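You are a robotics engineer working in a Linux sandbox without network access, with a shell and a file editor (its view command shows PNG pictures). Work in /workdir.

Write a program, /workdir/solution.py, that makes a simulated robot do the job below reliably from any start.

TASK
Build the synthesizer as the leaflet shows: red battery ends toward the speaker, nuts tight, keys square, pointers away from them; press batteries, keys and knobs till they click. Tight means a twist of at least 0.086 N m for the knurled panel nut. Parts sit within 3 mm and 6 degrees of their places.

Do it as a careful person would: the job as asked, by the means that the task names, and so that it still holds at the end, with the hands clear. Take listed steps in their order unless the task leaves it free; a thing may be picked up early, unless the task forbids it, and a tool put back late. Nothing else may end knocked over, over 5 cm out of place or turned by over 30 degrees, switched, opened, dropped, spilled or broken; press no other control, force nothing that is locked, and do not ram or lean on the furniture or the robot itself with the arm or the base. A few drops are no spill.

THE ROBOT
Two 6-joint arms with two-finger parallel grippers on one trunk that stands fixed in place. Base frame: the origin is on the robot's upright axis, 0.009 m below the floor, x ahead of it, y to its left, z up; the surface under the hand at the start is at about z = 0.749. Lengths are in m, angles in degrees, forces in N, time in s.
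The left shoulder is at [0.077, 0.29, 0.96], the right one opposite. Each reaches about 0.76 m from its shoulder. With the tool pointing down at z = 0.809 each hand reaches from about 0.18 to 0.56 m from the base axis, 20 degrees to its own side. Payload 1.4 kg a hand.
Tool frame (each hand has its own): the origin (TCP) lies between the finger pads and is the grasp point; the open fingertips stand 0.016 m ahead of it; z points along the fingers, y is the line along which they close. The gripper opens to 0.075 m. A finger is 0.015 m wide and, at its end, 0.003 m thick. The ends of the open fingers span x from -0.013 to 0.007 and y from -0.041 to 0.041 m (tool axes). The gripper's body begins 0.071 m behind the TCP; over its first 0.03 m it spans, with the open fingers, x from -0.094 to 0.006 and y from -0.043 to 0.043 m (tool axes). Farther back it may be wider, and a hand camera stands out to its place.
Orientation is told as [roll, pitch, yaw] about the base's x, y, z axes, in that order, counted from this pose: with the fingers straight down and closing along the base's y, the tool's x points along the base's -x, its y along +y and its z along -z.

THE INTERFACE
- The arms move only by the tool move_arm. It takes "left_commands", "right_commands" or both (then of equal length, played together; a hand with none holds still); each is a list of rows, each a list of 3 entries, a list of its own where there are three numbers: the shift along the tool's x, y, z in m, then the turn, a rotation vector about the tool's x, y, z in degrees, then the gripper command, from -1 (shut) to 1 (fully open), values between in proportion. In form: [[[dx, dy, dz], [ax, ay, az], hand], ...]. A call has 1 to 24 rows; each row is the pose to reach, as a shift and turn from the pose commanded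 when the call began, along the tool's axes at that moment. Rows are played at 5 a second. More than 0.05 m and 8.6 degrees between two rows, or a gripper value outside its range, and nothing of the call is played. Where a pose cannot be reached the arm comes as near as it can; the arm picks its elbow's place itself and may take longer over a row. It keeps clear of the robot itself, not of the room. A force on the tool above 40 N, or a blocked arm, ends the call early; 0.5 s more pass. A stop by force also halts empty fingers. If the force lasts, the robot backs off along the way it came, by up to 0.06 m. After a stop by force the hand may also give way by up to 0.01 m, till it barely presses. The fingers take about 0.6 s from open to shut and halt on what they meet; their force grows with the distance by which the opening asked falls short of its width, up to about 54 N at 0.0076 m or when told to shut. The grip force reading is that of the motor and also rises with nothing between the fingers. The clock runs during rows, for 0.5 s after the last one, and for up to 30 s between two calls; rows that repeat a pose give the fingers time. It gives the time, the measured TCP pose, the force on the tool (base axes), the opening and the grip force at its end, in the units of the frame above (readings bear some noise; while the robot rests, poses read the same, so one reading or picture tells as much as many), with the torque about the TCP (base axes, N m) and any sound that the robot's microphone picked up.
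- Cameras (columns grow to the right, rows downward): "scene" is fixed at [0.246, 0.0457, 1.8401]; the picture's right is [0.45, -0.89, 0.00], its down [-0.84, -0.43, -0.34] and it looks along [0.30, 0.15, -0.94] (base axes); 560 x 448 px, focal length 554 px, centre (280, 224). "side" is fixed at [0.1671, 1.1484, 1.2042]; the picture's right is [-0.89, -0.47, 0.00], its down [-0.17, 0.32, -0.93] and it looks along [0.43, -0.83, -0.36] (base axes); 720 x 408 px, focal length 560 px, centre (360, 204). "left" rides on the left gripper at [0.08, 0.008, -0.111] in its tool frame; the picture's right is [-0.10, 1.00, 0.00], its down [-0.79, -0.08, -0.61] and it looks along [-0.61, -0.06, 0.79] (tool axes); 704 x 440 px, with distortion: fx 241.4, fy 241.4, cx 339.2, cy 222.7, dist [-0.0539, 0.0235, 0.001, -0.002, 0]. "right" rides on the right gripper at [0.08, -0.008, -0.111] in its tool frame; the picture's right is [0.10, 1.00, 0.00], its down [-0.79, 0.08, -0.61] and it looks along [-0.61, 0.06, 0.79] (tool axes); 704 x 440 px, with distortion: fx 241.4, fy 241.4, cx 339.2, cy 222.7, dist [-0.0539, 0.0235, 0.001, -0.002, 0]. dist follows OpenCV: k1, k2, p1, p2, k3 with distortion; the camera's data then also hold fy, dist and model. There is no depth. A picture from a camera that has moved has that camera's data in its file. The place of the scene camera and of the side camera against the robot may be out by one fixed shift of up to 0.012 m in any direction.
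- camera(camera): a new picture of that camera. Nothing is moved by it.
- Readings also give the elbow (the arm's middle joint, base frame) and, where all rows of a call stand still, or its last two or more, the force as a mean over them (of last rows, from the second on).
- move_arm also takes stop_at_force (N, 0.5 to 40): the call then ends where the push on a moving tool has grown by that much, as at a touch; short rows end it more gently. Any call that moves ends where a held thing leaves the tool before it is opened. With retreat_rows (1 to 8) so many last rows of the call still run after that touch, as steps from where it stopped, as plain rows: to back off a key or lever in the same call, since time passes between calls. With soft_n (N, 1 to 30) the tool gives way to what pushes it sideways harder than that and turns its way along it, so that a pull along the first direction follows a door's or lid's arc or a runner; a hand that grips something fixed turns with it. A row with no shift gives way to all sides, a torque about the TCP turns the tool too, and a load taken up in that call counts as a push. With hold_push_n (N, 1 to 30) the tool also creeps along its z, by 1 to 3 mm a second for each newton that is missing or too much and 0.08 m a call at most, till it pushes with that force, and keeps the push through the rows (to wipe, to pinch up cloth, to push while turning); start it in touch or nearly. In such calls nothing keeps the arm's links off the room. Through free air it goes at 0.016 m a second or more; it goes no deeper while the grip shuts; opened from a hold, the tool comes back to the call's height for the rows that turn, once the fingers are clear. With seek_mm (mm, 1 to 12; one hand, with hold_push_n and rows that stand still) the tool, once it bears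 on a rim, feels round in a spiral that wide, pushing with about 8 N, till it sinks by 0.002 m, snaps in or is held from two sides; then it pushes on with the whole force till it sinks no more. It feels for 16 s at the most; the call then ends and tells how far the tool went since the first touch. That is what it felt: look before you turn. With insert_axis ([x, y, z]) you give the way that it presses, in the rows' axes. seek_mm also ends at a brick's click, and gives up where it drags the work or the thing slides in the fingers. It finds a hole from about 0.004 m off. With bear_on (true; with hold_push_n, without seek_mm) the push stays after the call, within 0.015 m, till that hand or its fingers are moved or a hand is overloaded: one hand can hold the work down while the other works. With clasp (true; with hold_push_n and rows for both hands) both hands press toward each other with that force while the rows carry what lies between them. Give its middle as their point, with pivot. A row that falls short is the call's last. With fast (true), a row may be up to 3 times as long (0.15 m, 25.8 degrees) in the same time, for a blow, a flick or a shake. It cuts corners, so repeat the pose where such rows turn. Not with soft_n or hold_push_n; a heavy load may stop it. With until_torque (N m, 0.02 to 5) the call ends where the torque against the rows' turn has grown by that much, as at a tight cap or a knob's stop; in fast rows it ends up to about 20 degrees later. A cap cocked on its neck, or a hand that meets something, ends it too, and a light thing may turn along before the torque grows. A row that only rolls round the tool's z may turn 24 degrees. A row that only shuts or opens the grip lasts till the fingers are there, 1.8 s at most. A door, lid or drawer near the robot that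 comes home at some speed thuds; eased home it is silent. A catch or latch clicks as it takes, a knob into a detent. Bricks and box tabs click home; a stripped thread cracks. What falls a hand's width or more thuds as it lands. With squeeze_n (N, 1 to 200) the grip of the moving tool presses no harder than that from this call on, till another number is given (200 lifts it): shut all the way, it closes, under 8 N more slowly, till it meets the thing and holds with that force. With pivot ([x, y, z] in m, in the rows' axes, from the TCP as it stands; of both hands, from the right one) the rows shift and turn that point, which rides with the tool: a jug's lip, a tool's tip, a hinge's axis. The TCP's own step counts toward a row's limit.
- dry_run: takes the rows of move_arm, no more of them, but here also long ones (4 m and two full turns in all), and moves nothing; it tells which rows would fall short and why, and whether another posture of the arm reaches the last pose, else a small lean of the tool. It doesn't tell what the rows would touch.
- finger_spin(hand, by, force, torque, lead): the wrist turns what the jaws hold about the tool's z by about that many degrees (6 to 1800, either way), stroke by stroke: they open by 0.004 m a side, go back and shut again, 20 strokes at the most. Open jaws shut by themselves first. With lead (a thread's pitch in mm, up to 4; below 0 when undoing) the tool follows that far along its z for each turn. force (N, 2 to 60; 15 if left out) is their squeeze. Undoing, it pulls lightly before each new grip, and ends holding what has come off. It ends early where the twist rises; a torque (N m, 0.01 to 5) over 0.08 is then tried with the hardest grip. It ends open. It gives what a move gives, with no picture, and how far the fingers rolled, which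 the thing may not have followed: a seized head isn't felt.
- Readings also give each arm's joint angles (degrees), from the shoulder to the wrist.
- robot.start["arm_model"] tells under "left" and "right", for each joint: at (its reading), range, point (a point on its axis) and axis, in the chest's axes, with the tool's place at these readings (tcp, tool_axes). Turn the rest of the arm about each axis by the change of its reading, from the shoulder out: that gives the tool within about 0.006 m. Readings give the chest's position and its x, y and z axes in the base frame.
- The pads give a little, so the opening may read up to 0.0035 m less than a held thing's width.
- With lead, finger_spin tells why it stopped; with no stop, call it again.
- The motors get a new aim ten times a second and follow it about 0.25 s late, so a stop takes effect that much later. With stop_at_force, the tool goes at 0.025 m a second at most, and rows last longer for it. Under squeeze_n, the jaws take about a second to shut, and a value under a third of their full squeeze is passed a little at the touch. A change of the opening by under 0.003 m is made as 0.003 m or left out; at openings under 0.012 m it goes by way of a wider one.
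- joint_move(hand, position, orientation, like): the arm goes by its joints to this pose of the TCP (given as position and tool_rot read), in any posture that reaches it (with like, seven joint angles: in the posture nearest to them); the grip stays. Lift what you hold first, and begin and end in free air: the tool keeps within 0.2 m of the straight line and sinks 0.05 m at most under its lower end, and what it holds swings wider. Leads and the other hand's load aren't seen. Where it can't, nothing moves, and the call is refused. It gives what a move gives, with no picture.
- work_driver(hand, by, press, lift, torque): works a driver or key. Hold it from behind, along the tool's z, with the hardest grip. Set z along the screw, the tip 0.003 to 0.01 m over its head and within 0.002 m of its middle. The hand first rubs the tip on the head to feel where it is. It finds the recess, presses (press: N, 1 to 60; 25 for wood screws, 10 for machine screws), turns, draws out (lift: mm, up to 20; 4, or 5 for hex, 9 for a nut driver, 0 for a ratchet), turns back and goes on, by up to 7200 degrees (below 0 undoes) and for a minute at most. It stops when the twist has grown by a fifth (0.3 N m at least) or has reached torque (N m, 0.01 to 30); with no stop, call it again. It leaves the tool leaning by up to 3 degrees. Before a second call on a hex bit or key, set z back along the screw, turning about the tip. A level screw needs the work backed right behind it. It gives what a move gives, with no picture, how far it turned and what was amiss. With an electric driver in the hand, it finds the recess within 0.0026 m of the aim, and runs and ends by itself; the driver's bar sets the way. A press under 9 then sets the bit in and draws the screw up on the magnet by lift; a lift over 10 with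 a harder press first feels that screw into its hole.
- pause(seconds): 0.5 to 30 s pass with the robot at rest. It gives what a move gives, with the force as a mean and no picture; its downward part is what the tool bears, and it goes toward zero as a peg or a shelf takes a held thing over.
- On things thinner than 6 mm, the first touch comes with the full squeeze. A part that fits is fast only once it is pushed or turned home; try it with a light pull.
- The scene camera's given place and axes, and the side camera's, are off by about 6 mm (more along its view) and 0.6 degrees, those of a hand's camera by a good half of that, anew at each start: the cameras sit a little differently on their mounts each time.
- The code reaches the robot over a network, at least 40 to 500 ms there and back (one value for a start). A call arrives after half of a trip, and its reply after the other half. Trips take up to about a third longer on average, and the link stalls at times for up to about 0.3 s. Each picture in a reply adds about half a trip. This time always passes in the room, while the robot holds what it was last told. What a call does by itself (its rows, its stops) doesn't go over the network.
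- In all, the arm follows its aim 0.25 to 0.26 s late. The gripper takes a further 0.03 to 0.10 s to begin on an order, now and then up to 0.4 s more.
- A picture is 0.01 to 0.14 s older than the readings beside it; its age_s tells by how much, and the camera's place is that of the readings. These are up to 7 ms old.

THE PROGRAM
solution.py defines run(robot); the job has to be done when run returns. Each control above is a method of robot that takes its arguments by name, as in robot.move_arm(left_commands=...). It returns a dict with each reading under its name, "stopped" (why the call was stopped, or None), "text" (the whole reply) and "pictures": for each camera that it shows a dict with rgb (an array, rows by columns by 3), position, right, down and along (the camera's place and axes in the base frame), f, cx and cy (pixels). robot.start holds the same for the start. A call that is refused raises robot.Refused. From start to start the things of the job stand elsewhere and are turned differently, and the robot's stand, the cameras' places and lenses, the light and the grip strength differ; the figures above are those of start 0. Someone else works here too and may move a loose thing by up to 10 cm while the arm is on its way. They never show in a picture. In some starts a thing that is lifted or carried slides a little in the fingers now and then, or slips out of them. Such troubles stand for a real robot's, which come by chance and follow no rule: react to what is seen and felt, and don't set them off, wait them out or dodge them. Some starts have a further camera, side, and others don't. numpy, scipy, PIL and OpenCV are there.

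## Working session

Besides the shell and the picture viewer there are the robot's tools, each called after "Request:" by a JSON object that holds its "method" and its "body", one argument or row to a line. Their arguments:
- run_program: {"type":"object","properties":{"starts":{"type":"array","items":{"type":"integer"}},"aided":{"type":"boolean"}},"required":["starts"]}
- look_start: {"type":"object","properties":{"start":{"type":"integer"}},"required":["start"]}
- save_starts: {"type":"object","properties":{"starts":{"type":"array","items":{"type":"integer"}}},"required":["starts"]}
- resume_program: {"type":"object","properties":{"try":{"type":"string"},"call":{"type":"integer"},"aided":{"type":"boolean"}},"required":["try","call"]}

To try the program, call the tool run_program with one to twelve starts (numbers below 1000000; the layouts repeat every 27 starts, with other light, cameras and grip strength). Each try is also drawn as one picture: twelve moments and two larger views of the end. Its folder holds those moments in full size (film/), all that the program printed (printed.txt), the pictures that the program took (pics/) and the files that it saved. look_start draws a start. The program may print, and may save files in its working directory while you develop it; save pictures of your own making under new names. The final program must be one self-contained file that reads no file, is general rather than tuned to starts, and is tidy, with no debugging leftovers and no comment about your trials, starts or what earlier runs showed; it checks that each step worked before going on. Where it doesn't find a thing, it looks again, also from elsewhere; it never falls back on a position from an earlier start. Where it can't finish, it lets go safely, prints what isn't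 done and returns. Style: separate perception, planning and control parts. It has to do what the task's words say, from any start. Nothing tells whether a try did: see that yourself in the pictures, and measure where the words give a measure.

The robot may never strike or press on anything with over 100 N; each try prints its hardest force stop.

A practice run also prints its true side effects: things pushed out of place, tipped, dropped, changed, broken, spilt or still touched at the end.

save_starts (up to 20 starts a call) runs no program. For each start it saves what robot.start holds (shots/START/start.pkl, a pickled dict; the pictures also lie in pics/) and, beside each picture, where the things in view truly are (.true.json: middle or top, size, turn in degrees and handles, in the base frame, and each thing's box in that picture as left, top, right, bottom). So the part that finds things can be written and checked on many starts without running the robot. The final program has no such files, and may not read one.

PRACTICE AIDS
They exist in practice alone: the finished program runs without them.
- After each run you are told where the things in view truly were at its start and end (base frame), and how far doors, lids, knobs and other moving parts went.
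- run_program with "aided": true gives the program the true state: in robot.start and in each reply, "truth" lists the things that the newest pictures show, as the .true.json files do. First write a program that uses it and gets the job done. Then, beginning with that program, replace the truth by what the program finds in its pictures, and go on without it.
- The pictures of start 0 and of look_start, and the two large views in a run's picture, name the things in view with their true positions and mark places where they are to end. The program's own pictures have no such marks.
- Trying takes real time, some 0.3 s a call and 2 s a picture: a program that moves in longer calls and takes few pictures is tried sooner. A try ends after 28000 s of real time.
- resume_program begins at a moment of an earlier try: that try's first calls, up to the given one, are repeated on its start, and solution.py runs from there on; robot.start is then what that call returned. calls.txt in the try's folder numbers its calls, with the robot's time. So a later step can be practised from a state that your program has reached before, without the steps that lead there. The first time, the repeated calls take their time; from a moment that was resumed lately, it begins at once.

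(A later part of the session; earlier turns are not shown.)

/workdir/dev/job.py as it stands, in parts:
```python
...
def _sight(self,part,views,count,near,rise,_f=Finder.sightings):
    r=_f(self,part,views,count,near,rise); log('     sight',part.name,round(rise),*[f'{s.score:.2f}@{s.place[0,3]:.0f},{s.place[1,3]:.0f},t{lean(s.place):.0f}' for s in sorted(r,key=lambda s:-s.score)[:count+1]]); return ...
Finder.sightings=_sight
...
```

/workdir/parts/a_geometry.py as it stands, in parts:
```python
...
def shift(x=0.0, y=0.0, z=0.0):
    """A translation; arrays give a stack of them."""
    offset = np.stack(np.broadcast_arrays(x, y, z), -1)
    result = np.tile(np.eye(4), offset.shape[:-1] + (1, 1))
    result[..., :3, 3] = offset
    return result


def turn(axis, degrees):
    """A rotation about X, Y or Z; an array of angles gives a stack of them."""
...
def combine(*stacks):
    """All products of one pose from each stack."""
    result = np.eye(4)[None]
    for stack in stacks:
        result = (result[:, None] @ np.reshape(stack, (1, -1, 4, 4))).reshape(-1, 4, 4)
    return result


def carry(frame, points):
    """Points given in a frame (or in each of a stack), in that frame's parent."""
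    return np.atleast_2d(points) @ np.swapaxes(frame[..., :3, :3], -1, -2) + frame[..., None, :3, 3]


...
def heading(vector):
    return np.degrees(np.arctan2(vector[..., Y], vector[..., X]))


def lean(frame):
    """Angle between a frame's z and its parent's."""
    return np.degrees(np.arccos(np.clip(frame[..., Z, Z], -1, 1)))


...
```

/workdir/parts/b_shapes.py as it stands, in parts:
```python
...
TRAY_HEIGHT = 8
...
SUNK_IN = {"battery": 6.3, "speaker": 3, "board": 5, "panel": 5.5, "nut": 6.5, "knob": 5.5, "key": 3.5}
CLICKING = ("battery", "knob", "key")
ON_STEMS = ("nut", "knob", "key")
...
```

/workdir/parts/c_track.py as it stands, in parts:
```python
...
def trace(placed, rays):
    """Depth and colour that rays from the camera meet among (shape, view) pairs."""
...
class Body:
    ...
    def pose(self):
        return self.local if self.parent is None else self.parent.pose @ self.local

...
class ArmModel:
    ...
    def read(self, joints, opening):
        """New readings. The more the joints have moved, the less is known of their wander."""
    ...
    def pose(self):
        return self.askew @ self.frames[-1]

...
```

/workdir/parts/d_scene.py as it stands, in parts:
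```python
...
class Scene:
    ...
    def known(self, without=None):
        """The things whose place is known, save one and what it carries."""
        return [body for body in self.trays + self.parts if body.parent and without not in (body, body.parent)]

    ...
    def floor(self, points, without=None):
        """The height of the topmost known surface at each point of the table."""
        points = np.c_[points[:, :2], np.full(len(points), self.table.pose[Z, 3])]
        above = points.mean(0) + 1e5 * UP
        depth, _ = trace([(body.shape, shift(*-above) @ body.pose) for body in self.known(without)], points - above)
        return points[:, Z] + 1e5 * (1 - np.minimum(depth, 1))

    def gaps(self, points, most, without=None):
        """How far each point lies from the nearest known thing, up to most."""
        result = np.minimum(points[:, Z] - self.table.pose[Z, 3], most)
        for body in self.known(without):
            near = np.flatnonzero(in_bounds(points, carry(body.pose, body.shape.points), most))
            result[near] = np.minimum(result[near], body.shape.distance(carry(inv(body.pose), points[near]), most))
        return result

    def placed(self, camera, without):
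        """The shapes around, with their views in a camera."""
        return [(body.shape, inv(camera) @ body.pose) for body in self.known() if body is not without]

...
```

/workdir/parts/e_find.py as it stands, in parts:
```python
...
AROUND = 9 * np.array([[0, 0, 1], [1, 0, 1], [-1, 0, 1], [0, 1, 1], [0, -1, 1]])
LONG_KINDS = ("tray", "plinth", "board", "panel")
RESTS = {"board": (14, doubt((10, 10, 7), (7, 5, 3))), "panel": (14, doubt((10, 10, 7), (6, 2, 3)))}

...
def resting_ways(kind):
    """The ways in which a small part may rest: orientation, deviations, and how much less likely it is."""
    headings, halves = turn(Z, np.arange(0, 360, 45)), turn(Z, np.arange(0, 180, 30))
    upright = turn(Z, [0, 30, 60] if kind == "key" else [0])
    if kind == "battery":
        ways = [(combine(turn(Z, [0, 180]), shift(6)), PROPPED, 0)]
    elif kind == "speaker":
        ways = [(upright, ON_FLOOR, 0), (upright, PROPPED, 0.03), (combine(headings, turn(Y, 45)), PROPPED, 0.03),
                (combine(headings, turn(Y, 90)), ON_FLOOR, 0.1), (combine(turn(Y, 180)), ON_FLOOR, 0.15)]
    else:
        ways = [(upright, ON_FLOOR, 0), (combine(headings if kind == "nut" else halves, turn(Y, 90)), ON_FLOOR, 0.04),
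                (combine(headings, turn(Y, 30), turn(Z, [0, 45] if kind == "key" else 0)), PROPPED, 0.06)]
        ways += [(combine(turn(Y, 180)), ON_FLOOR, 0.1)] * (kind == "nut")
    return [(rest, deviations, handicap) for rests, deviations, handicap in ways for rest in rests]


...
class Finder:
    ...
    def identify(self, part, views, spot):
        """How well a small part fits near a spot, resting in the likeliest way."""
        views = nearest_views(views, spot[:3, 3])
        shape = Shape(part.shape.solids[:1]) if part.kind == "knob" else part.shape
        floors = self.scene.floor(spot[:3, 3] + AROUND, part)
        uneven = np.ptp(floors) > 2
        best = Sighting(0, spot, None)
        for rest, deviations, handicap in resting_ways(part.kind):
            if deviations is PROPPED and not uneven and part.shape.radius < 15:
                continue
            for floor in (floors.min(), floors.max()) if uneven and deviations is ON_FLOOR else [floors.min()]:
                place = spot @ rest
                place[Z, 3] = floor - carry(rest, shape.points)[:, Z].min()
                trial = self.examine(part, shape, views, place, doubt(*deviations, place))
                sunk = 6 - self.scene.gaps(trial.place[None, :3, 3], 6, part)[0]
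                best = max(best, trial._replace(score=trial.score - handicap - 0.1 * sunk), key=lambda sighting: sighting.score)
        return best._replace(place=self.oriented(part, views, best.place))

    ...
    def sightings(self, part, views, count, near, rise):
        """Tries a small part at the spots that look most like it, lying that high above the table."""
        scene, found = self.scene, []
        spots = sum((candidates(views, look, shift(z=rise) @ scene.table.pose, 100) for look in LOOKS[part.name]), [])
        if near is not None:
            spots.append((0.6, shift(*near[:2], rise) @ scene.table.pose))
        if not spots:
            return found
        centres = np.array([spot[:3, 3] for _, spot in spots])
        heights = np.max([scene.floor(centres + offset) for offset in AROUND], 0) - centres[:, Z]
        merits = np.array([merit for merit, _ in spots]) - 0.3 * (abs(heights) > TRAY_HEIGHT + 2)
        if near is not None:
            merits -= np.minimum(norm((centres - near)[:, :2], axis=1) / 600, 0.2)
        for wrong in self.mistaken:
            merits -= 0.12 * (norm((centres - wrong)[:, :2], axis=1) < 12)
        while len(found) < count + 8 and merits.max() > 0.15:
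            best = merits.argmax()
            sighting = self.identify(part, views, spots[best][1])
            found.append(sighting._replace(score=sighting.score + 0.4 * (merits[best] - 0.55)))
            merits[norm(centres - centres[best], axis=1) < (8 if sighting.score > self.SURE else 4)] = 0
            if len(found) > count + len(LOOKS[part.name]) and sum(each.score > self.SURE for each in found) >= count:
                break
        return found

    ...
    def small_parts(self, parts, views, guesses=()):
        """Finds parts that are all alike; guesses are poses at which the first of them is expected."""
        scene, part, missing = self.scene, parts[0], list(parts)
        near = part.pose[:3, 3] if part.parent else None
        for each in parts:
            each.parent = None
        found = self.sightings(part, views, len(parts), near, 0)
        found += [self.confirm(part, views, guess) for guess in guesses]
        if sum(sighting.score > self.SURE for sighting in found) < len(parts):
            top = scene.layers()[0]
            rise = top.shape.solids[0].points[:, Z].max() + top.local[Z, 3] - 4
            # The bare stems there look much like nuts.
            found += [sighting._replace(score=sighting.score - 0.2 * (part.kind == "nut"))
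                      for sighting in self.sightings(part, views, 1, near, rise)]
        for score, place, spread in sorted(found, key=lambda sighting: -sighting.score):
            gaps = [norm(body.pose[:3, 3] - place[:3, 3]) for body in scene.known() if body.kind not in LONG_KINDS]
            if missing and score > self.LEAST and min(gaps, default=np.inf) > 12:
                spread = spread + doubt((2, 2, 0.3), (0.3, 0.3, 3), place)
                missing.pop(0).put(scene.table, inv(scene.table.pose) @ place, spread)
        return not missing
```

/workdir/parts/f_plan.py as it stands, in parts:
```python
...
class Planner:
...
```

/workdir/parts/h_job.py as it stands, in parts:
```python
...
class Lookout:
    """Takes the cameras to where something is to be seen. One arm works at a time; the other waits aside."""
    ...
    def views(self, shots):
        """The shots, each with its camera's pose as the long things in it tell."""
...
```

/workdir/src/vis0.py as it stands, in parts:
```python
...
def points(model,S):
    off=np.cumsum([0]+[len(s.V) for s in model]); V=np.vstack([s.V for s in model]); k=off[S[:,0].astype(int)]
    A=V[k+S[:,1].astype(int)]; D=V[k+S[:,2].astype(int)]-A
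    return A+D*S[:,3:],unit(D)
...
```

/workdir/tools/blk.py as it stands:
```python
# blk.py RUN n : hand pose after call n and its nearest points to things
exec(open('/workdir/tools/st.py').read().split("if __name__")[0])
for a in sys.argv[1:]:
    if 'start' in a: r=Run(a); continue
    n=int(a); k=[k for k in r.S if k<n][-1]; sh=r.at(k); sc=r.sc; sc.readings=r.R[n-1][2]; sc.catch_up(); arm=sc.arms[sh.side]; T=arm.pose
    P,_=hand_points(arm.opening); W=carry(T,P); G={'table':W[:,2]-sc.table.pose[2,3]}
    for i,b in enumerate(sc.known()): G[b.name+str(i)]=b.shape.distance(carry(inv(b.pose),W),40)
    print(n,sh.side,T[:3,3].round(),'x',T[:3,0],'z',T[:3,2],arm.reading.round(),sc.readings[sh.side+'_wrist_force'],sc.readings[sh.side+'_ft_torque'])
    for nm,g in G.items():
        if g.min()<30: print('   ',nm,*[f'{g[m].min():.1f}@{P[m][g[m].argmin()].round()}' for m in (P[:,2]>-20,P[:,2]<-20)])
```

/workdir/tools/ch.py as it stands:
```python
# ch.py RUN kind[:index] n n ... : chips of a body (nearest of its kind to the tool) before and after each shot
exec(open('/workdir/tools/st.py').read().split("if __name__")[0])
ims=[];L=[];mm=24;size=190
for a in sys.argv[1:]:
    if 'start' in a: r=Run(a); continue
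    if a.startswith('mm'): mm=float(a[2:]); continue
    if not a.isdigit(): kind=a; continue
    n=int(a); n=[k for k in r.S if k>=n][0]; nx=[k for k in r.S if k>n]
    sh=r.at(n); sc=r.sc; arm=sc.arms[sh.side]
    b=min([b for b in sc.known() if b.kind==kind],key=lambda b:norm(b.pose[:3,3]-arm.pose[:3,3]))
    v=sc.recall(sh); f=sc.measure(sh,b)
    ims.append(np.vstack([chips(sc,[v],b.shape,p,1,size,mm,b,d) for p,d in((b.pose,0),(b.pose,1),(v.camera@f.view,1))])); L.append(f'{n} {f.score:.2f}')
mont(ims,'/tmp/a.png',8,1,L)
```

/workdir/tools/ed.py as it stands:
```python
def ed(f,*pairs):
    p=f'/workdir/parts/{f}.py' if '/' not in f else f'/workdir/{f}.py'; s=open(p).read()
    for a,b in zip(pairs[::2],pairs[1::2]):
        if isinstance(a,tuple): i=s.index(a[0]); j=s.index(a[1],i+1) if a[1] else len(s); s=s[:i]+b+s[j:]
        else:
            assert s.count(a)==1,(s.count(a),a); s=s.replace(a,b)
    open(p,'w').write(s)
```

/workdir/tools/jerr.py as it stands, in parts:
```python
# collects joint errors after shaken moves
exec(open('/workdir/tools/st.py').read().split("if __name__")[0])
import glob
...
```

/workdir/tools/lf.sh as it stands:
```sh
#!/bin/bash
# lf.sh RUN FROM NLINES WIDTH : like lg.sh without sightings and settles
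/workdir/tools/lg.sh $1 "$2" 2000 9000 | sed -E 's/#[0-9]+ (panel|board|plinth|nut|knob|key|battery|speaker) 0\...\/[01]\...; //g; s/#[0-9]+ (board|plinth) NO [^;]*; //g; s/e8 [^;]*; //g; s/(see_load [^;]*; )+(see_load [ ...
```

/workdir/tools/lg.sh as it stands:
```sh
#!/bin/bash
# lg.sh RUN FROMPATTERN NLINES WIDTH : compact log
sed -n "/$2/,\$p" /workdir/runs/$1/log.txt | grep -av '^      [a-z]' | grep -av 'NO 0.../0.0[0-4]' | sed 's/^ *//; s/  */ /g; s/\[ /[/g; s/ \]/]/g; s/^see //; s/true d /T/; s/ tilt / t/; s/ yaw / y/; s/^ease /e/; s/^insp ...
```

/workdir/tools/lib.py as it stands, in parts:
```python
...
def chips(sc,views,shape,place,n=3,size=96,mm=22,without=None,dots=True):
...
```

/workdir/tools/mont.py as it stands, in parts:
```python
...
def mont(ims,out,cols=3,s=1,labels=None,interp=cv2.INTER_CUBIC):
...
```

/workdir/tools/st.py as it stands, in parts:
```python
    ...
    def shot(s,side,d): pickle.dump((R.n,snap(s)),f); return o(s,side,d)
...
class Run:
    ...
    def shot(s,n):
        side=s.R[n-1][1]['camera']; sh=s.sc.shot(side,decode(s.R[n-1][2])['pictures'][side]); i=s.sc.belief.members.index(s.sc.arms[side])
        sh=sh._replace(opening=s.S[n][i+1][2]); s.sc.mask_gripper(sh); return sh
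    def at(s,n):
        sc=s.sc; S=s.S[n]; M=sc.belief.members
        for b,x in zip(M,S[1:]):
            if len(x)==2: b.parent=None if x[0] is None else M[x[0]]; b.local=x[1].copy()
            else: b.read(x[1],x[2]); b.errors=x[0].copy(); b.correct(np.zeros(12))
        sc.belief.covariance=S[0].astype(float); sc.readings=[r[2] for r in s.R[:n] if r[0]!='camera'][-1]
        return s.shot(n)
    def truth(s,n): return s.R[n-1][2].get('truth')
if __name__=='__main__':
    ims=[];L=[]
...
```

View /tmp/a.png

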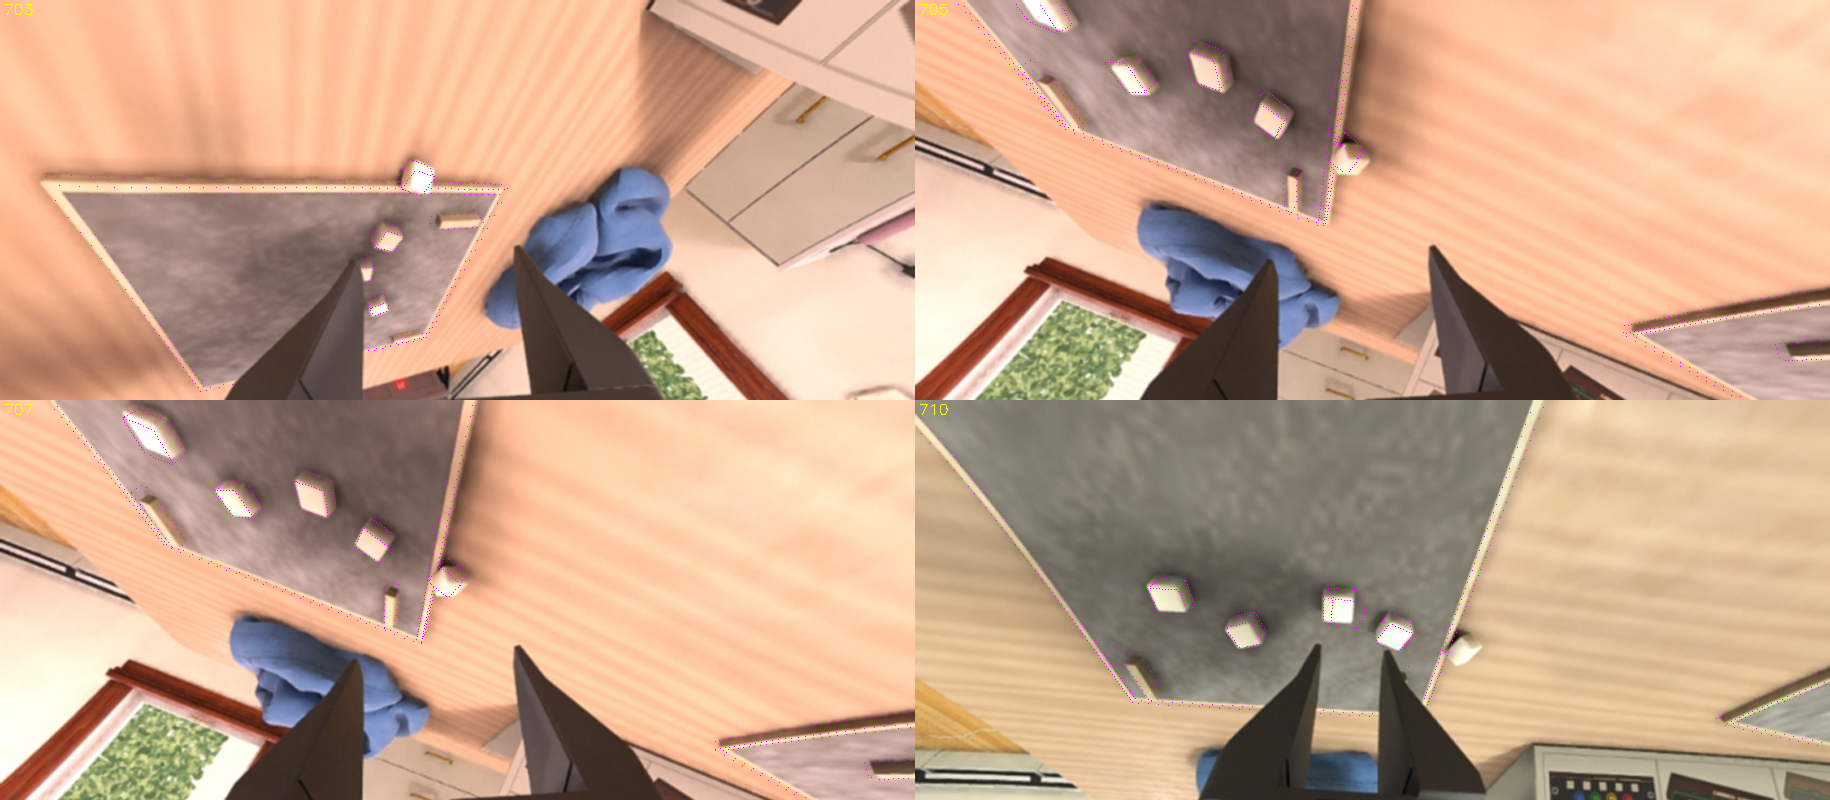

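```bash
cd /workdir && python - <<'E'
exec(open('tools/ed.py').read())
ed('d_scene','''        """The height of the topmost known surface at each point of the table."""''','''        """The height of the table, or of the long things on it, at each point."""''',
'''        depth, _ = trace([(body.shape, shift(*-above) @ body.pose) for body in self.known(without)], points - above)
''','''        placed = [(body.shape, shift(*-above) @ body.pose) for body in self.known(without) if body.kind in LONG_KINDS]
        depth, _ = trace(placed, points - above)
''',
'''    def placed(self, camera, without):''','''    def occupied(self, points, radius):
        """Whether a known small part lies that near to each point, or just under it."""
        middles = [body.pose[:3, 3] for body in self.known() if body.kind not in LONG_KINDS]
        offsets = np.reshape(middles, (-1, 3)) - points[..., None, :]
        return ((norm(offsets[..., :2], axis=-1) < radius) & (abs(offsets[..., Z]) < 22)).any(-1)

    def placed(self, camera, without):''')
ed('e_find','''LONG_KINDS = ("tray", "plinth", "board", "panel")
''','',
'''- 0.3 * (abs(heights) > TRAY_HEIGHT + 2)
''','''- 0.3 * (abs(heights) > TRAY_HEIGHT + 2)
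        merits[scene.occupied(centres, 10)] = 0
''',
'''            gaps = [norm(body.pose[:3, 3] - place[:3, 3]) for body in scene.known() if body.kind not in LONG_KINDS]
            if missing and score > self.LEAST and min(gaps, default=np.inf) > 12:''','''            if missing and score > self.LEAST and not scene.occupied(place[:3, 3], 13):''')
ed('b_shapes','''CLICKING = (''','''LONG_KINDS = ("tray", "plinth", "board", "panel")
CLICKING = (''')
E
cat > tools/ways.py <<'E'
# ways.py RUN name n x y : all resting ways' fits for the inspection whose last shot is n
exec(open('/workdir/tools/st.py').read().split("if __name__")[0])
r=Run(sys.argv[1]); name=sys.argv[2].replace('_',' '); n=int(sys.argv[3]); xy=np.array(sys.argv[4:6],float)
ns=[k for k in r.S if k<=n][-3:]; r.at([k for k in r.S if k>n][0]); sc=r.sc; S=[r.shot(k) for k in ns]
part=min([b for b in sc.parts if b.name==name],key=lambda b:norm(b.pose[:2,3]-xy))
Lk=Lookout(None,sc,Planner(sc)); V=Lk.views(S); T=[]; f=Lk.finder.examine
def ex(p,sh,v,place,spread): s=f(p,sh,v,place,spread); T.append((s,place)); return s
Lk.finder.examine=ex; part.parent=None
best=Lk.finder.identify(part,V,shift(*xy,sc.table.pose[2,3])); print('best',best.score,lean(best.place))
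T.sort(key=lambda t:-t[0].score); rows=[];L=[]
for s,p in T[:6]:
    print(f'{s.score:.2f} from t{lean(p):.0f}',s.place[:3,3].round(1),f't{lean(s.place):.0f} h{heading(s.place[:3,2]):.0f}','gapmin',sc.gaps(carry(s.place,part.shape.points),6,part).min().round(1),'mid',sc.gaps(s.place[None,:3,3],9,part).round(1))
    rows.append(np.vstack([chips(sc,V,part.shape,s.place,size=150,mm=20,without=part,dots=d) for d in ((0,1) if len(rows)<2 else (1,1))])); L.append(f'{s.score:.2f}')
mont(rows[:4],'/tmp/a.png',2,1,L)
E
python tools/ways.py 019_start30 key 998 569 -47
```

```text
best 0.47896280937359287 0.25716024136418764
0.48 from t0 [569.3 -48.3 756.6] t0 h-104 gapmin -2.3 mid [6.8]
0.45 from t0 [569.2 -48.7 756.7] t0 h-112 gapmin -2.5 mid [6.9]
0.42 from t0 [569.2 -48.6 756.7] t0 h-115 gapmin -2.4 mid [6.9]
0.41 from t90 [567.3 -51.1 759.1] t90 h65 gapmin -1.7 mid [5.4]
0.37 from t90 [564.3 -48.4 758.8] t90 h-22 gapmin -2.5 mid [7.5]
0.36 from t90 [568.5 -48.8 758.7] t90 h60 gapmin -0.0 mid [7.8]
```

View /tmp/a.png

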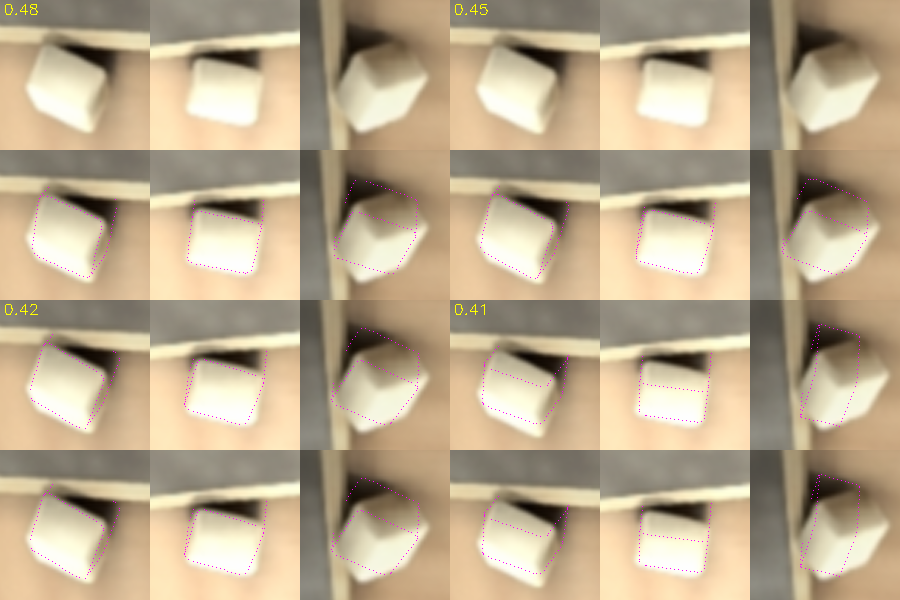

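```bash
cd /workdir && python - <<'E'
exec(open('tools/ed.py').read())
ed('e_find','''self.scene.floor(spot[:3, 3] + AROUND, part)''','''self.scene.floor(spot[:3, 3] + 1.7 * AROUND, part)''',
'combine(headings, turn(Y, 30), turn(Z','combine(headings, turn(Y, 35), turn(Z')
E
python tools/ways.py 019_start30 key 998 569 -47; python tools/ways.py 019_start30 key 1014 566 -46;  python tools/ways.py 019_start30 key 707 572 -49; python tools/ways.py 019_start30 key 1030 566 -47
```

```text
best 0.5408593512580129 35.76177621531974
0.60 from t35 [569.6 -46.9 759.7] t36 h59 gapmin 1.0 mid [9.]
0.57 from t35 [569.4 -46.8 759.7] t36 h59 gapmin 0.9 mid [9.]
0.50 from t35 [568.2 -49.1 759.8] t7 h-134 gapmin -3.2 mid [7.5]
0.50 from t35 [570.5 -48.8 758.3] t13 h-170 gapmin -2.9 mid [8.1]
0.49 from t35 [571.  -48.6 757.4] t15 h-179 gapmin -2.9 mid [7.7]
0.49 from t35 [569.6 -49.2 759.3] t13 h-163 gapmin -3.4 mid [7.6]
best 0.565826265112346 32.28477566695957
0.63 from t35 [566.5 -46.5 760.7] t32 h64 gapmin 2.0 mid [9.]
0.62 from t35 [566.4 -46.5 760.7] t32 h63 gapmin 2.0 mid [9.]
0.62 from t35 [566.5 -46.5 760.6] t32 h63 gapmin 1.9 mid [9.]
0.53 from t35 [566.7 -48.1 761.2] t18 h-145 gapmin -1.7 mid [8.3]
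0.45 from t0 [565.4 -48.9 756.5] t0 h-85 gapmin -2.3 mid [6.7]
0.45 from t0 [566.4 -47.  756.2] t0 h-108 gapmin -1.6 mid [6.5]
best 0.5408685087998344 38.553908508780076
0.60 from t35 [569.3 -46.4 760.1] t39 h60 gapmin 1.2 mid [9.]
0.60 from t35 [569.6 -46.9 759.8] t39 h59 gapmin 0.9 mid [8.8]
0.59 from t35 [567.9 -46.2 761.8] t38 h59 gapmin 1.4 mid [9.]
0.50 from t35 [565.9 -46.9 762.4] t47 h110 gapmin 1.2 mid [8.2]
0.49 from t35 [569.7 -48.9 760.7] t43 h158 gapmin -3.4 mid [6.8]
0.43 from t35 [570.5 -49.  760. ] t44 h-119 gapmin -1.0 mid [6.9]
best 0.5518373187345025 31.883834054477916
0.61 from t35 [567.3 -46.  759.6] t32 h64 gapmin 1.0 mid [9.]
0.61 from t35 [567.4 -46.  759.4] t32 h64 gapmin 1.0 mid [9.]
0.50 from t35 [565.9 -46.4 758.8] t12 h-140 gapmin -0.8 mid [9.]
0.48 from t35 [565.7 -46.8 759.3] t13 h-154 gapmin -1.3 mid [8.9]
0.48 from t35 [565.7 -45.8 759.3] t17 h-102 gapmin 1.1 mid [9.]
0.47 from t0 [565.7 -46.4 756.5] t0 h-118 gapmin -1.4 mid [6.7]
```

View /tmp/a.png

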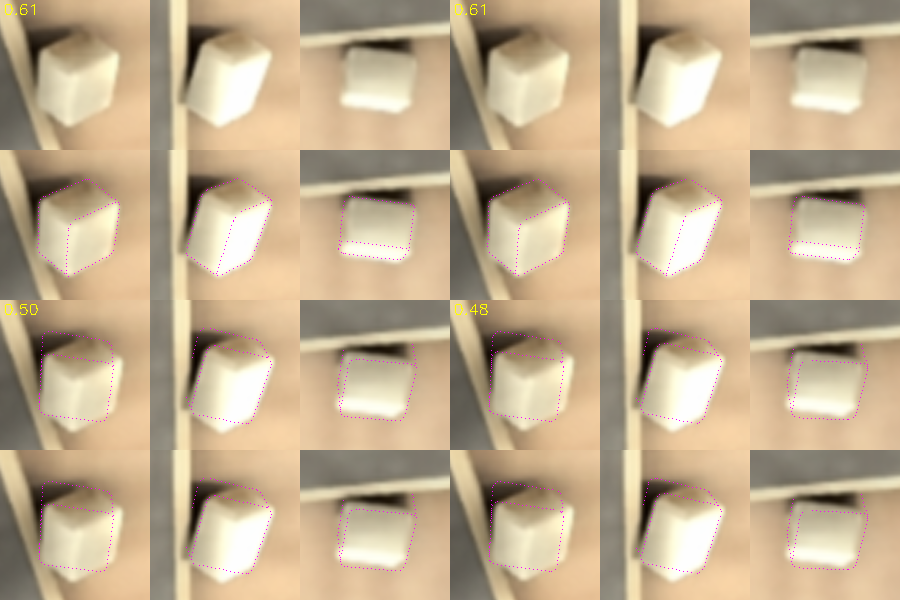

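```bash
cd /workdir && for s in 27 28 36 38 47; do echo "=== $s"; tools/lf.sh 019_start$s 'install' 900 560 | grep -a -B2 -A1 '^!!\|^> survey' | grep -av 'passed its\|^--'| cut -c1-520; done
```

```text
=== 27
> fit battery Move(0.4 left w14 t0 x0 final to [354. 209. 780.] -105) #107; L [1.4 0. -0.4 0.1 -0.3 0.3]; e2 [0.9 0.6 7.8] o0; # 116 ['heard: snap']; press snapped True; fit True ; sits True [-0.2 -0.2 0.8 0.4 1.3 0.2] [T[1.8 -5.5 2.8] y-0.9 t6]; True; 
> inspect battery #120; 
> survey #120; sight speaker 0 0.77@474,455,t0 0.27@451,447,t55; sight battery 0 0.56@423,564,t1 0.00@667,695,t5; sight red knob 0 0.70@327,-26,t0 0.12@431,554,t0; sight yellow knob 0 0.76@409,-149,t0 0.12@790,782,t90; sight green knob 0 0.49@508,-145,t0 0.28@665,692,t90; sight blue knob 0 0.57@507,14,t0 0.15@516,47,t0; sight key 0 0.85@541,-77,t0 0.82@536,-110,t0 0.82@554,-41,t0 0.77@406,70,t0 0.54@566,39,t30 0.45@515,47,t0; sight nut 0 0.82@440,44,t0 0.76@440,44,t0 0.73@516,49,t0; survey ; sight battery 0 0.80@42
> pick battery Move(0.4 left w14 t0 x0 final to [338. 150. 780.] -105) #169; grip 12.9 ; 
> inspect key #678; sight key 0 0.72@405,70,t0 0.21@397,46,t0; in table [404.8 70.1 6.3] [40. 0.4 -0.2][T[-0.2 -6.9 2.2] y179.0 t0]; 
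> pick key Move(2.9 left w18 t20 x0 relay to [400. 324. 758.] 150) #684; 
!! pick Setback the fingers don't get down #691; 
> inspect key #693; sight key 0 0.69@405,70,t0 0.02@298,-30,t90; in table [404.9 70.2 6.2] [40.7 0.2 -0.1][T[-0.1 -6.8 2.2] y179.7 t0]; 
=== 28
> pick battery Move(5.6 left w50 t20 x0 final) #76; grip 49.6 ; 
> fit battery Move(5.6 left w50 t20 x0 final) #87; L [-0.3 -0.2 0.6 -0.1 0.1 0.2]; e2 [0.8 0.5 9.8] o0; rub [-3.3 -0.3 0.2]; rub [-3. -1.3 0.3]; rub [-3.8 -1.7 0.]; press snapped False; L [-0.3 -0.2 0.8 -0.1 -0. -0.]; e2 [0.3 -0.9 10.] o-1.4; rub [-4.7 -0.9 -0.1]; rub [-4.8 -0.8 -0.]; rub [-5.4 -1.7 -0.1]; press snapped False; #122 battery NO 0.29/0.72; L [-0.3 -0.2 0.8 -0.1 -0. -0.]; e2 [0.3 -0.6 9.6] o1.4; rub [-3.6 -0.6 -0.1]; rub [-3.5 -1.4 0.2]; rub [-3.2 -1.6 0.3]; press snapped False; L [-0.3 -0.1 0.6 0.2 0.
!! fit Setback the battery doesn't go onto its seat #155; 
> lay battery Move(0.0 left w50 t20 x0 relay to [536. 566. 763.] 64) #156; L [-0.8 -0.2 0.7 -0. -0.2 -0.6]; e5 [-0.3 -0.7 0.7] ; 
> inspect green knob #738; sight green knob 0 0.57@459,-62,t0; in table [458.5 -62.2 16.4] [-65.4 -0.3 -0.2][T[-9.5 -2.2 7.3] y-0.4 t0]; 
> pick green knob Move(2.0 left w18 t10 x-1 final to [341. 222. 812.] -89) #745; 
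!! pick Setback the fingers don't get down #754; 
> inspect green knob #756; sight green knob 0 0.48@459,-63,t0; in table [459.2 -62.6 16.2] [-65.7 -0.1 0.1][T[-8.8 -2.6 7.1] y-0.7 t0]; 
> pick key Move(0.3 left w18 t0 x0 final to [316. 280. 812.] 0) #929; grip 17.3 ; 
> fit key Move(0.3 left w18 t0 x0 final to [316. 280. 812.] 0) #940; # 941 the held thing left the tool; the commanded pose is now the []; 
!! fit Setback stopped in row 1 (left hand): the held thing left the tool; the commanded pose is now the measured one #941; 
> inspect key #944; sight key 0 0.81@288,-1,t0 0.08@376,137,t90; in table [287.9 -1.3 6.2] [2.4 0.2 -0.3][T[-9.1 -0.3 5.9] y179.4 t0]; 
=== 36
> pick circuit board Move(7.1 left w13 t30 x45 final to [356. 163. 780.] -89) #162; grip 13.2 ; 
> fit circuit board Move(7.1 left w13 t30 x45 final to [356. 163. 780.] -89) #175; L [4.6 0. -3.1 0. -0.2 0.]; e2 [-0.2 4.1 11.5] o0; rub [1.7 -2.3 -2.6]; e2 [2.2 -1.4 10.] o0; L [4.6 0. -3.1 0. -0.2 0.]; e2 [-0.3 -0.9 10.4] o-1.4; rub [-0.2 -1.7 -0.8]; rub [0.8 -3.4 -0.9]; rub [0.5 -6.3 -0.5]; L [4.6 0. -3.1 0. -0.2 0.]; e2 [0.1 -0. 9.9] o1.4; rub [0.1 -1.7 0.]; rub [0.2 -2.4 -0.6]; rub [1.3 -3.7 0.1]; L [4.6 0. -3.1 0. -0.2 0.]; e2 [0. 1. 10.9] o-3; rub [0.6 -4.2 -1.6]; e2 [1.6 -3. 10.4] o-3; L [4.6 0. -3.1 0. -0
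!! fit Setback the circuit board doesn't go onto its seat #225; 
> lay circuit board Move(0.0 left w13 t30 x45 relay to [672. 420. 751.] -112) #226; L [4.6 0. -3.1 0. -0.2 0.]; e5 [-3.2 1.3 4.2] ; 
> inspect front panel #304; in table [632.4 -187.6 19.1] [-96.7 -0.1 -0.3][T[7.4 1.4 2.6] y0.3 t0]; 
> pick front panel Move(7.1 right w58 t45 x6 relay to [356. 151. 803.] -89) #310; 
!! pick Setback the fingers don't get down #318; 
> inspect front panel #320; in table [632.5 -187.6 19.1] [-96.7 -0.1 -0.3][T[7.5 1.4 2.6] y0.3 t0]; 
> inspect blue knob #820; sight blue knob 0 0.81@383,-283,t89; in table [383.4 -283.1 9.7] [-98.7 -21.9 89.]; 
> inspect blue knob #835; sight blue knob 0 0.75@384,-283,t89; in table [383.6 -283. 9.3] [-98.7 -22.8 89.]; 
> inspect key #938; sight key 0 0.74@475,-35,t0 0.06@321,24,t0; in table [475.5 -35.5 6.2] [20.8 0.1 -0.][T[9.5 0.5 1.6] y179.8 t0]; 
> pick key Move(3.3 left w18 t20 x0 relay to [328. -24. 744.] 0) #944; 
!! pick Setback the fingers don't get down #952; 
> inspect key #954; sight key 0 0.67@475,-36,t0; in table [475.4 -35.5 6.3] [20.5 0.2 0.][T[9.4 0.5 1.7] y179.5 t0]; 
=== 38
> inspect circuit board #191; in table [412.2 204.3 0.1] [-59.7 -0. -0.2][T[11.2 -1.7 0.3] y0.3 t0]; 
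> pick circuit board Move(0.4 left w13 t0 x0 final to [301. 48. 786.] -89) #197; grip 13.2 ; # 204 the held thing left the tool; the commanded pose is now the []; 
!! pick Setback stopped in row 3 (left hand): the held thing left the tool; the commanded pose is now the measured one #204; 
> inspect circuit board #207; in table [407.5 206.3 0.2] [-59.5 -0.1 -0.3][T[11.5 -1.7 0.5] y0.5 t0]; 
> inspect blue knob #661; sight blue knob 0 0.64@426,-252,t90; in table [426.3 -251.8 9.2] [-179.3 49. -90.6]; 
> pick blue knob Move(4.1 right w18 t50 x-7 relay to [400. 96. 751.] 30) #667; 
!! pick Setback the fingers don't get down #674; 
> inspect blue knob #676; sight blue knob 0 0.58@427,-252,t90; in table [426.6 -251.6 9.2] [-179.6 53.2 -90.5]; 
=== 47
> inspect battery #117; sight battery 0 0.81@338,457,t1; in table [338.3 457.2 6.5] [-81.1 1.2 -0.][T[3.3 -1.8 0.6] y-0.1 t9]; 
> pick battery Move(0.5 left w14 t0 x0 final) #123; #125 battery NO 0.05/0.81; 
!! pick Setback the battery isn't where it was #125; 
> inspect battery #127; sight battery 0 0.75@287,525,t1 -0.02@332,457,t0; in table [287.3 524.8 6.4] [-70.7 0.5 0.][T[3.3 -1.2 0.5] y0.3 t36]; 
```

```bash
cd /workdir && for p in "27 691" "28 754" "36 318" "36 952" "38 674"; do set -- $p; tools/lg.sh 019_start$1 'install' 900 700 | grep -a -B1 "^!!.*#$2" | head -1; python tools/blk.py 019_start$1 $2; done; tools/lg.sh 019_start28 'install battery' 12 420;  tools/lg.sh 019_start36 'install circuit' 12 520; python tools/ch.py 019_start28 mm45 battery 93 106 019_start36 mm140 board 181
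```

```text
> pick key Move(2.9 left w18 t20 x0 relay to [400. 324. 758.] 150) #684 t1796; #686 key 0.75/1.00; #689 key 0.60/1.00; e8 [-0.2 0.5 3.9] ; e8 [-0.3 0.4 6.] ; 
691 left [403.  75. 773.] x [-0.61  0.72 -0.34] z [ 0.21 -0.27 -0.94] [-32.  37. 106.  19.   5.  17.] [-0.8, 1.9, 3.9] [-0.03, 0.01, -0.03]
    table 5.2@[ 6. 17. 14.] 38.5@[  5.  26. -21.]
    right tray1 1.2@[ -5. -17.  14.] 30.9@[  5. -16. -21.]
    plinth2 26.5@[  5. -21.  -6.] 30.2@[  5. -26. -21.]
    speaker5 40.0@[ 6. 15. 14.] 28.0@[  6. -37. -50.]
    circuit board6 34.2@[  5. -23. -13.] 20.5@[  6. -33. -40.]
    front panel7 35.0@[  5. -23. -13.] 16.3@[  6. -37. -50.]
    red knob10 40.0@[ 6. 15. 14.] 22.4@[  88.   20. -108.]
    yellow knob11 40.0@[ 6. 15. 14.] 20.8@[  88.   20. -108.]
    green knob12 40.0@[ 6. 15. 14.] 25.8@[  74.   -7. -108.]
    blue knob13 40.0@[ 6. 15. 14.] 14.7@[  6. -43. -71.]
    key17 5.2@[ 6. 15. 14.] 26.0@[  5.  26. -21.]
> pick green knob Move(2.0 left w18 t10 x-1 final to [341. 222. 812.] -89) #745 t2076; #748 knob 0.67/1.00; e8 [-0.8 0.8 -2.9] ; e8 [0.4 -0.3 4.] ; #752 knob 0.70/1.00; e8 [3.1 -0.5 5.] ; 
754 left [462. -59. 781.] x [-0.34 -0.92  0.18] z [-0.05 -0.17 -0.98] [ -34.   67.   49.   58.   11. -102.] [-2.6, 1.4, 0.3] [0.03, 0.01, 0.02]
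    table 17.0@[-5. 17. 14.] 46.2@[-36.  23. -21.]
    right tray1 9.0@[-5. 17. 14.] 38.1@[-36.  23. -21.]
    green knob12 4.0@[-5. 15. 14.] 25.6@[-15.  25. -21.]
    key16 22.4@[-29. -20. -13.] 28.9@[-36. -23. -21.]
> pick front panel Move(7.1 right w58 t45 x6 relay to [356. 151. 803.] -89) #310 t856; #312 panel 0.81/0.68; e8 [1.9 0.1 3.4] ; e8 [1. -0.8 5.] ; e8 [-0.9 0.2 -2.8] ; #316 panel 0.80/0.68; e8 [1.7 0.1 2.7] ; e8 [2.2 0.9 6.1] ; 
318 right [ 633. -194.  768.] x [-0.03 -0.71 -0.7 ] z [ 0.14  0.69 -0.71] [  3.  76.  37.  54. -41. -79.] [3.8, 0.3, -0.7] [0.0, 0.03, -0.01]
    table 13.5@[ 6. 38. 14.] 33.4@[ 102.   20. -108.]
    right tray1 5.4@[ 6. 38. 14.] 25.4@[ 102.   20. -108.]
    front panel7 3.7@[ 6. 35. 12.] 16.5@[  5.  36. -21.]
    key14 28.1@[-17.  38.   0.] 33.1@[-15.  45. -21.]
> pick key Move(3.3 left w18 t20 x0 relay to [328. -24. 744.] 0) #944 t2520; #946 key 0.61/1.00; e8 [-0.1 0.3 -2.7] ; #950 key 0.67/1.00; e8 [1. -0.8 4.1] ; e8 [2.3 -0.9 6.2] ; 
952 left [475. -31. 758.] x [-0.32  0.88 -0.35] z [ 0.12 -0.33 -0.94] [-37.  63.  60.  41.  12.  30.] [-0.4, 0.1, 1.5] [0.04, 0.04, 0.01]
    table 5.1@[  6. -17.  14.] 38.3@[  5. -26. -21.]
    right tray1 1.4@[ -5. -16.  14.] 30.3@[  5. -26. -21.]
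    key17 5.0@[  6. -14.  14.] 25.8@[  5. -26. -21.]
> pick blue knob Move(4.1 right w18 t50 x-7 relay to [400. 96. 751.] 30) #667 t1682; #670 knob 0.69/0.74; #672 knob 0.63/0.96; e8 [3.1 -0.9 7.6] ; e8 [4.6 -1.3 10.6] ; 
674 right [ 428. -261.  768.] x [-0.08  0.74  0.67] z [ 0.02  0.67 -0.74] [-17.  50. 104.  38. -41.  65.] [-0.1, -0.9, 4.3] [-0.59, 0.16, 0.08]
    table 10.2@[ -5. -17.  14.] 12.2@[-94. -43. -71.]
    right tray1 17.8@[  6. -18.  14.] 40.0@[  5.  16. -21.]
    blue knob13 3.3@[ -5. -15.  14.] 25.3@[-15. -25. -21.]

> install battery #70 t163; 
> inspect battery #70 t163; sight battery 0 0.56@537,566,t1; in table [537.3 566.4 15.1] [64.3 -0.5 0.][T[-6.7 0.4 6.1] y0.3 t9]; 
> pick battery Move(5.6 left w50 t20 x0 final to [336. 309. 777.] -90) #76 t176; #78 battery 0.62/0.90; e8 [0.6 1.3 1.6] ; e8 [-0.3 -0.2 -2.7] ; #82 battery 0.66/0.91; e8 [-0.9 -0.7 1.9] ; e8 [1.1 -0.8 1.9] ; grip 49.6 ; 
> fit battery Move(5.6 left w50 t20 x0 final to [336. 309. 777.] -90) #87 t212; #90 plinth 0.70/0.89; #94 battery 0.54/0.68; see_load [-0.1 -0.2 0.7 -0.1 0.1 -0.2]; #94 plinth 0.69/0.80; #97 battery 0.76/0.68; see_load [-0.3 -0.2 0.6 -0.1 0.1 0.2]; #97 plinth 0.68/0.83; e2 [0.8 0.5 9.8] o0; rub [-3.3 -0.3 0.2]; rub [-3. -1.3 0.3]; rub [-3.8 -1.7 0.]; press snapped False; #110 battery 0.76/0.68; see_load [-0.3 -0.2 0.
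!! fit Setback the battery doesn't go onto its seat #155; 
> lay battery Move(0.0 left w50 t20 x0 relay to [536. 566. 763.] 64) #156 t439; #159 battery 0.78/0.67; see_load [-0.8 -0.2 0.7 -0. -0.2 -0.6]; e5 [-0.3 -0.7 0.7] ; 
> inspect battery #162 t456; sight battery 0 0.47@535,566,t0; in table [535.1 565.9 15.9] [63.7 0. 0.][T[-7.9 0.9 7.3] y-0.3 t9]; 
> pick battery Move(4.3 left w14 t15 x-3 final to [335. 309. 777.] -90) #169 t474; #171 battery 0.40/0.88; e8 [2.1 0.9 5.3] ; e8 [-1.1 -1. 1.5] ; #175 battery 0.43/0.88; e8 [-0.1 -0.2 3.7] ; e8 [0.7 0.9 5.3] ; e8 [0.7 1. 6.6] ; e8 [1.6 1.4 8.2] ; grip 13.1 ; 
> fit battery Move(4.3 left w14 t15 x-3 final to [335. 309. 777.] -90) #181 t513; #184 plinth 0.70/0.57; e8 [2.8 -0.3 -1.1] ; e8 [2.5 -1.1 -0.2] ; #188 battery 0.65/0.48; see_load [3.9 0.4 2.6 0.1 0.6 -0.2]; #188 plinth 0.73/0.52; e2 [1.6 -0. 5.6] o0; # 191 move_arm 543.4 ['heard: snap']; press snapped True; fit True ; #195 plinth 0.72/0.69; #195 battery 0.86/0.81; sits True [1. -0.1 -0.3 -0.8 1.6 0.4] [T[-8.7 -1.4 4
> install battery #195 t548; 
> inspect battery #195 t548; sight battery 0 0.67@449,388,t1 0.67@448,388,t1; in table [449. 388.2 14.7] [-176.8 0.7 0.][T[-8. 1.2 6.6] y0.2 t9]; 

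> install circuit board #156 t404; 
> inspect circuit board #156 t404; in table [671.6 420.3 13.7] [-111.5 -2.4 0.8][T[9.6 1.3 1.9] y0.5 t3]; 
> pick circuit board Move(7.1 left w13 t30 x45 final to [356. 163. 780.] -89) #162 t416; #165 board 0.55/0.70; e8 [2.8 -0.7 3.8] ; #169 board 0.55/0.66; e8 [0.6 1.2 1.9] ; e8 [1.4 1.1 2.5] ; e8 [1.3 1.9 3.8] ; e8 [-0.6 -1. -1.9] ; grip 13.2 ; 
> fit circuit board Move(7.1 left w13 t30 x45 final to [356. 163. 780.] -89) #175 t457; #177 plinth 0.78/0.55; e8 [-0.9 1.1 -3.2] ; e8 [0.5 -2.8 -1.4] ; e8 [-0.4 -1. -2.7] ; #181 board NO 0.19/0.56; see_load [4.6 0. -3.1 0. -0.2 0.]; #181 plinth NO 0.92/0.05; e2 [-0.2 4.1 11.5] o0; rub [1.7 -2.3 -2.6]; e2 [2.2 -1.4 10.] o0; e8 [-0. 0.1 -3.3] ; #190 board NO 0.15/0.54; see_load [4.6 0. -3.1 0. -0.2 0.]; #190 plinth NO 0.90/0.05; e2 [-0.3 -0.9 10.4] o-1.4; rub [-0.2 -1.7 -0.8]; rub [0.8 -3.4 -0.9]; rub [0.5 -6.3 -0.5
!! fit Setback the circuit board doesn't go onto its seat #225; 
> lay circuit board Move(0.0 left w13 t30 x45 relay to [672. 420. 751.] -112) #226 t641; #228 board NO 0.12/0.57; see_load [4.6 0. -3.1 0. -0.2 0.]; e5 [-3.2 1.3 4.2] ; 
> inspect circuit board #231 t654; in table [678.8 444.8 8.9] [-112.1 -0. -0.3][T[9.8 1.8 2.2] y-0.1 t0]; 
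> pick circuit board Move(7.3 left w6 t45 x2 relay to [508. 108. 737.] -60) #237 t665; #239 board 0.61/0.89; e8 [-1.6 1.5 0.7] ; e8 [-2.7 1. -4.8] ; #243 board 0.56/0.87; e8 [-3.6 -0.9 -4.6] ; e8 [-0.6 1.7 -1.] ; grip 4.6 ; 
> lay circuit board Move(7.3 left w6 t45 x2 relay to [508. 108. 737.] -60) #249 t702; #251 board 0.67/0.83; see_load [2.9 0.2 0.1 0.3 -0.7 0.3]; e5 [0. 0.8 1.] ; 
> inspect circuit board #254 t715; in table [506.9 107.8 -0.1] [-60.5 0.1 -0.2][T[9.9 0.8 1.1] y0.5 t0]; 
> pick circuit board Move(0.8 left w13 t10 x-0 final to [356. 163. 780.] -89) #261 t731; #263 board 0.71/0.89; e8 [-1.7 3.2 0.5] ; #267 board 0.71/0.83; e8 [1.2 -0.9 2.] ; grip 12.9 ; 
```

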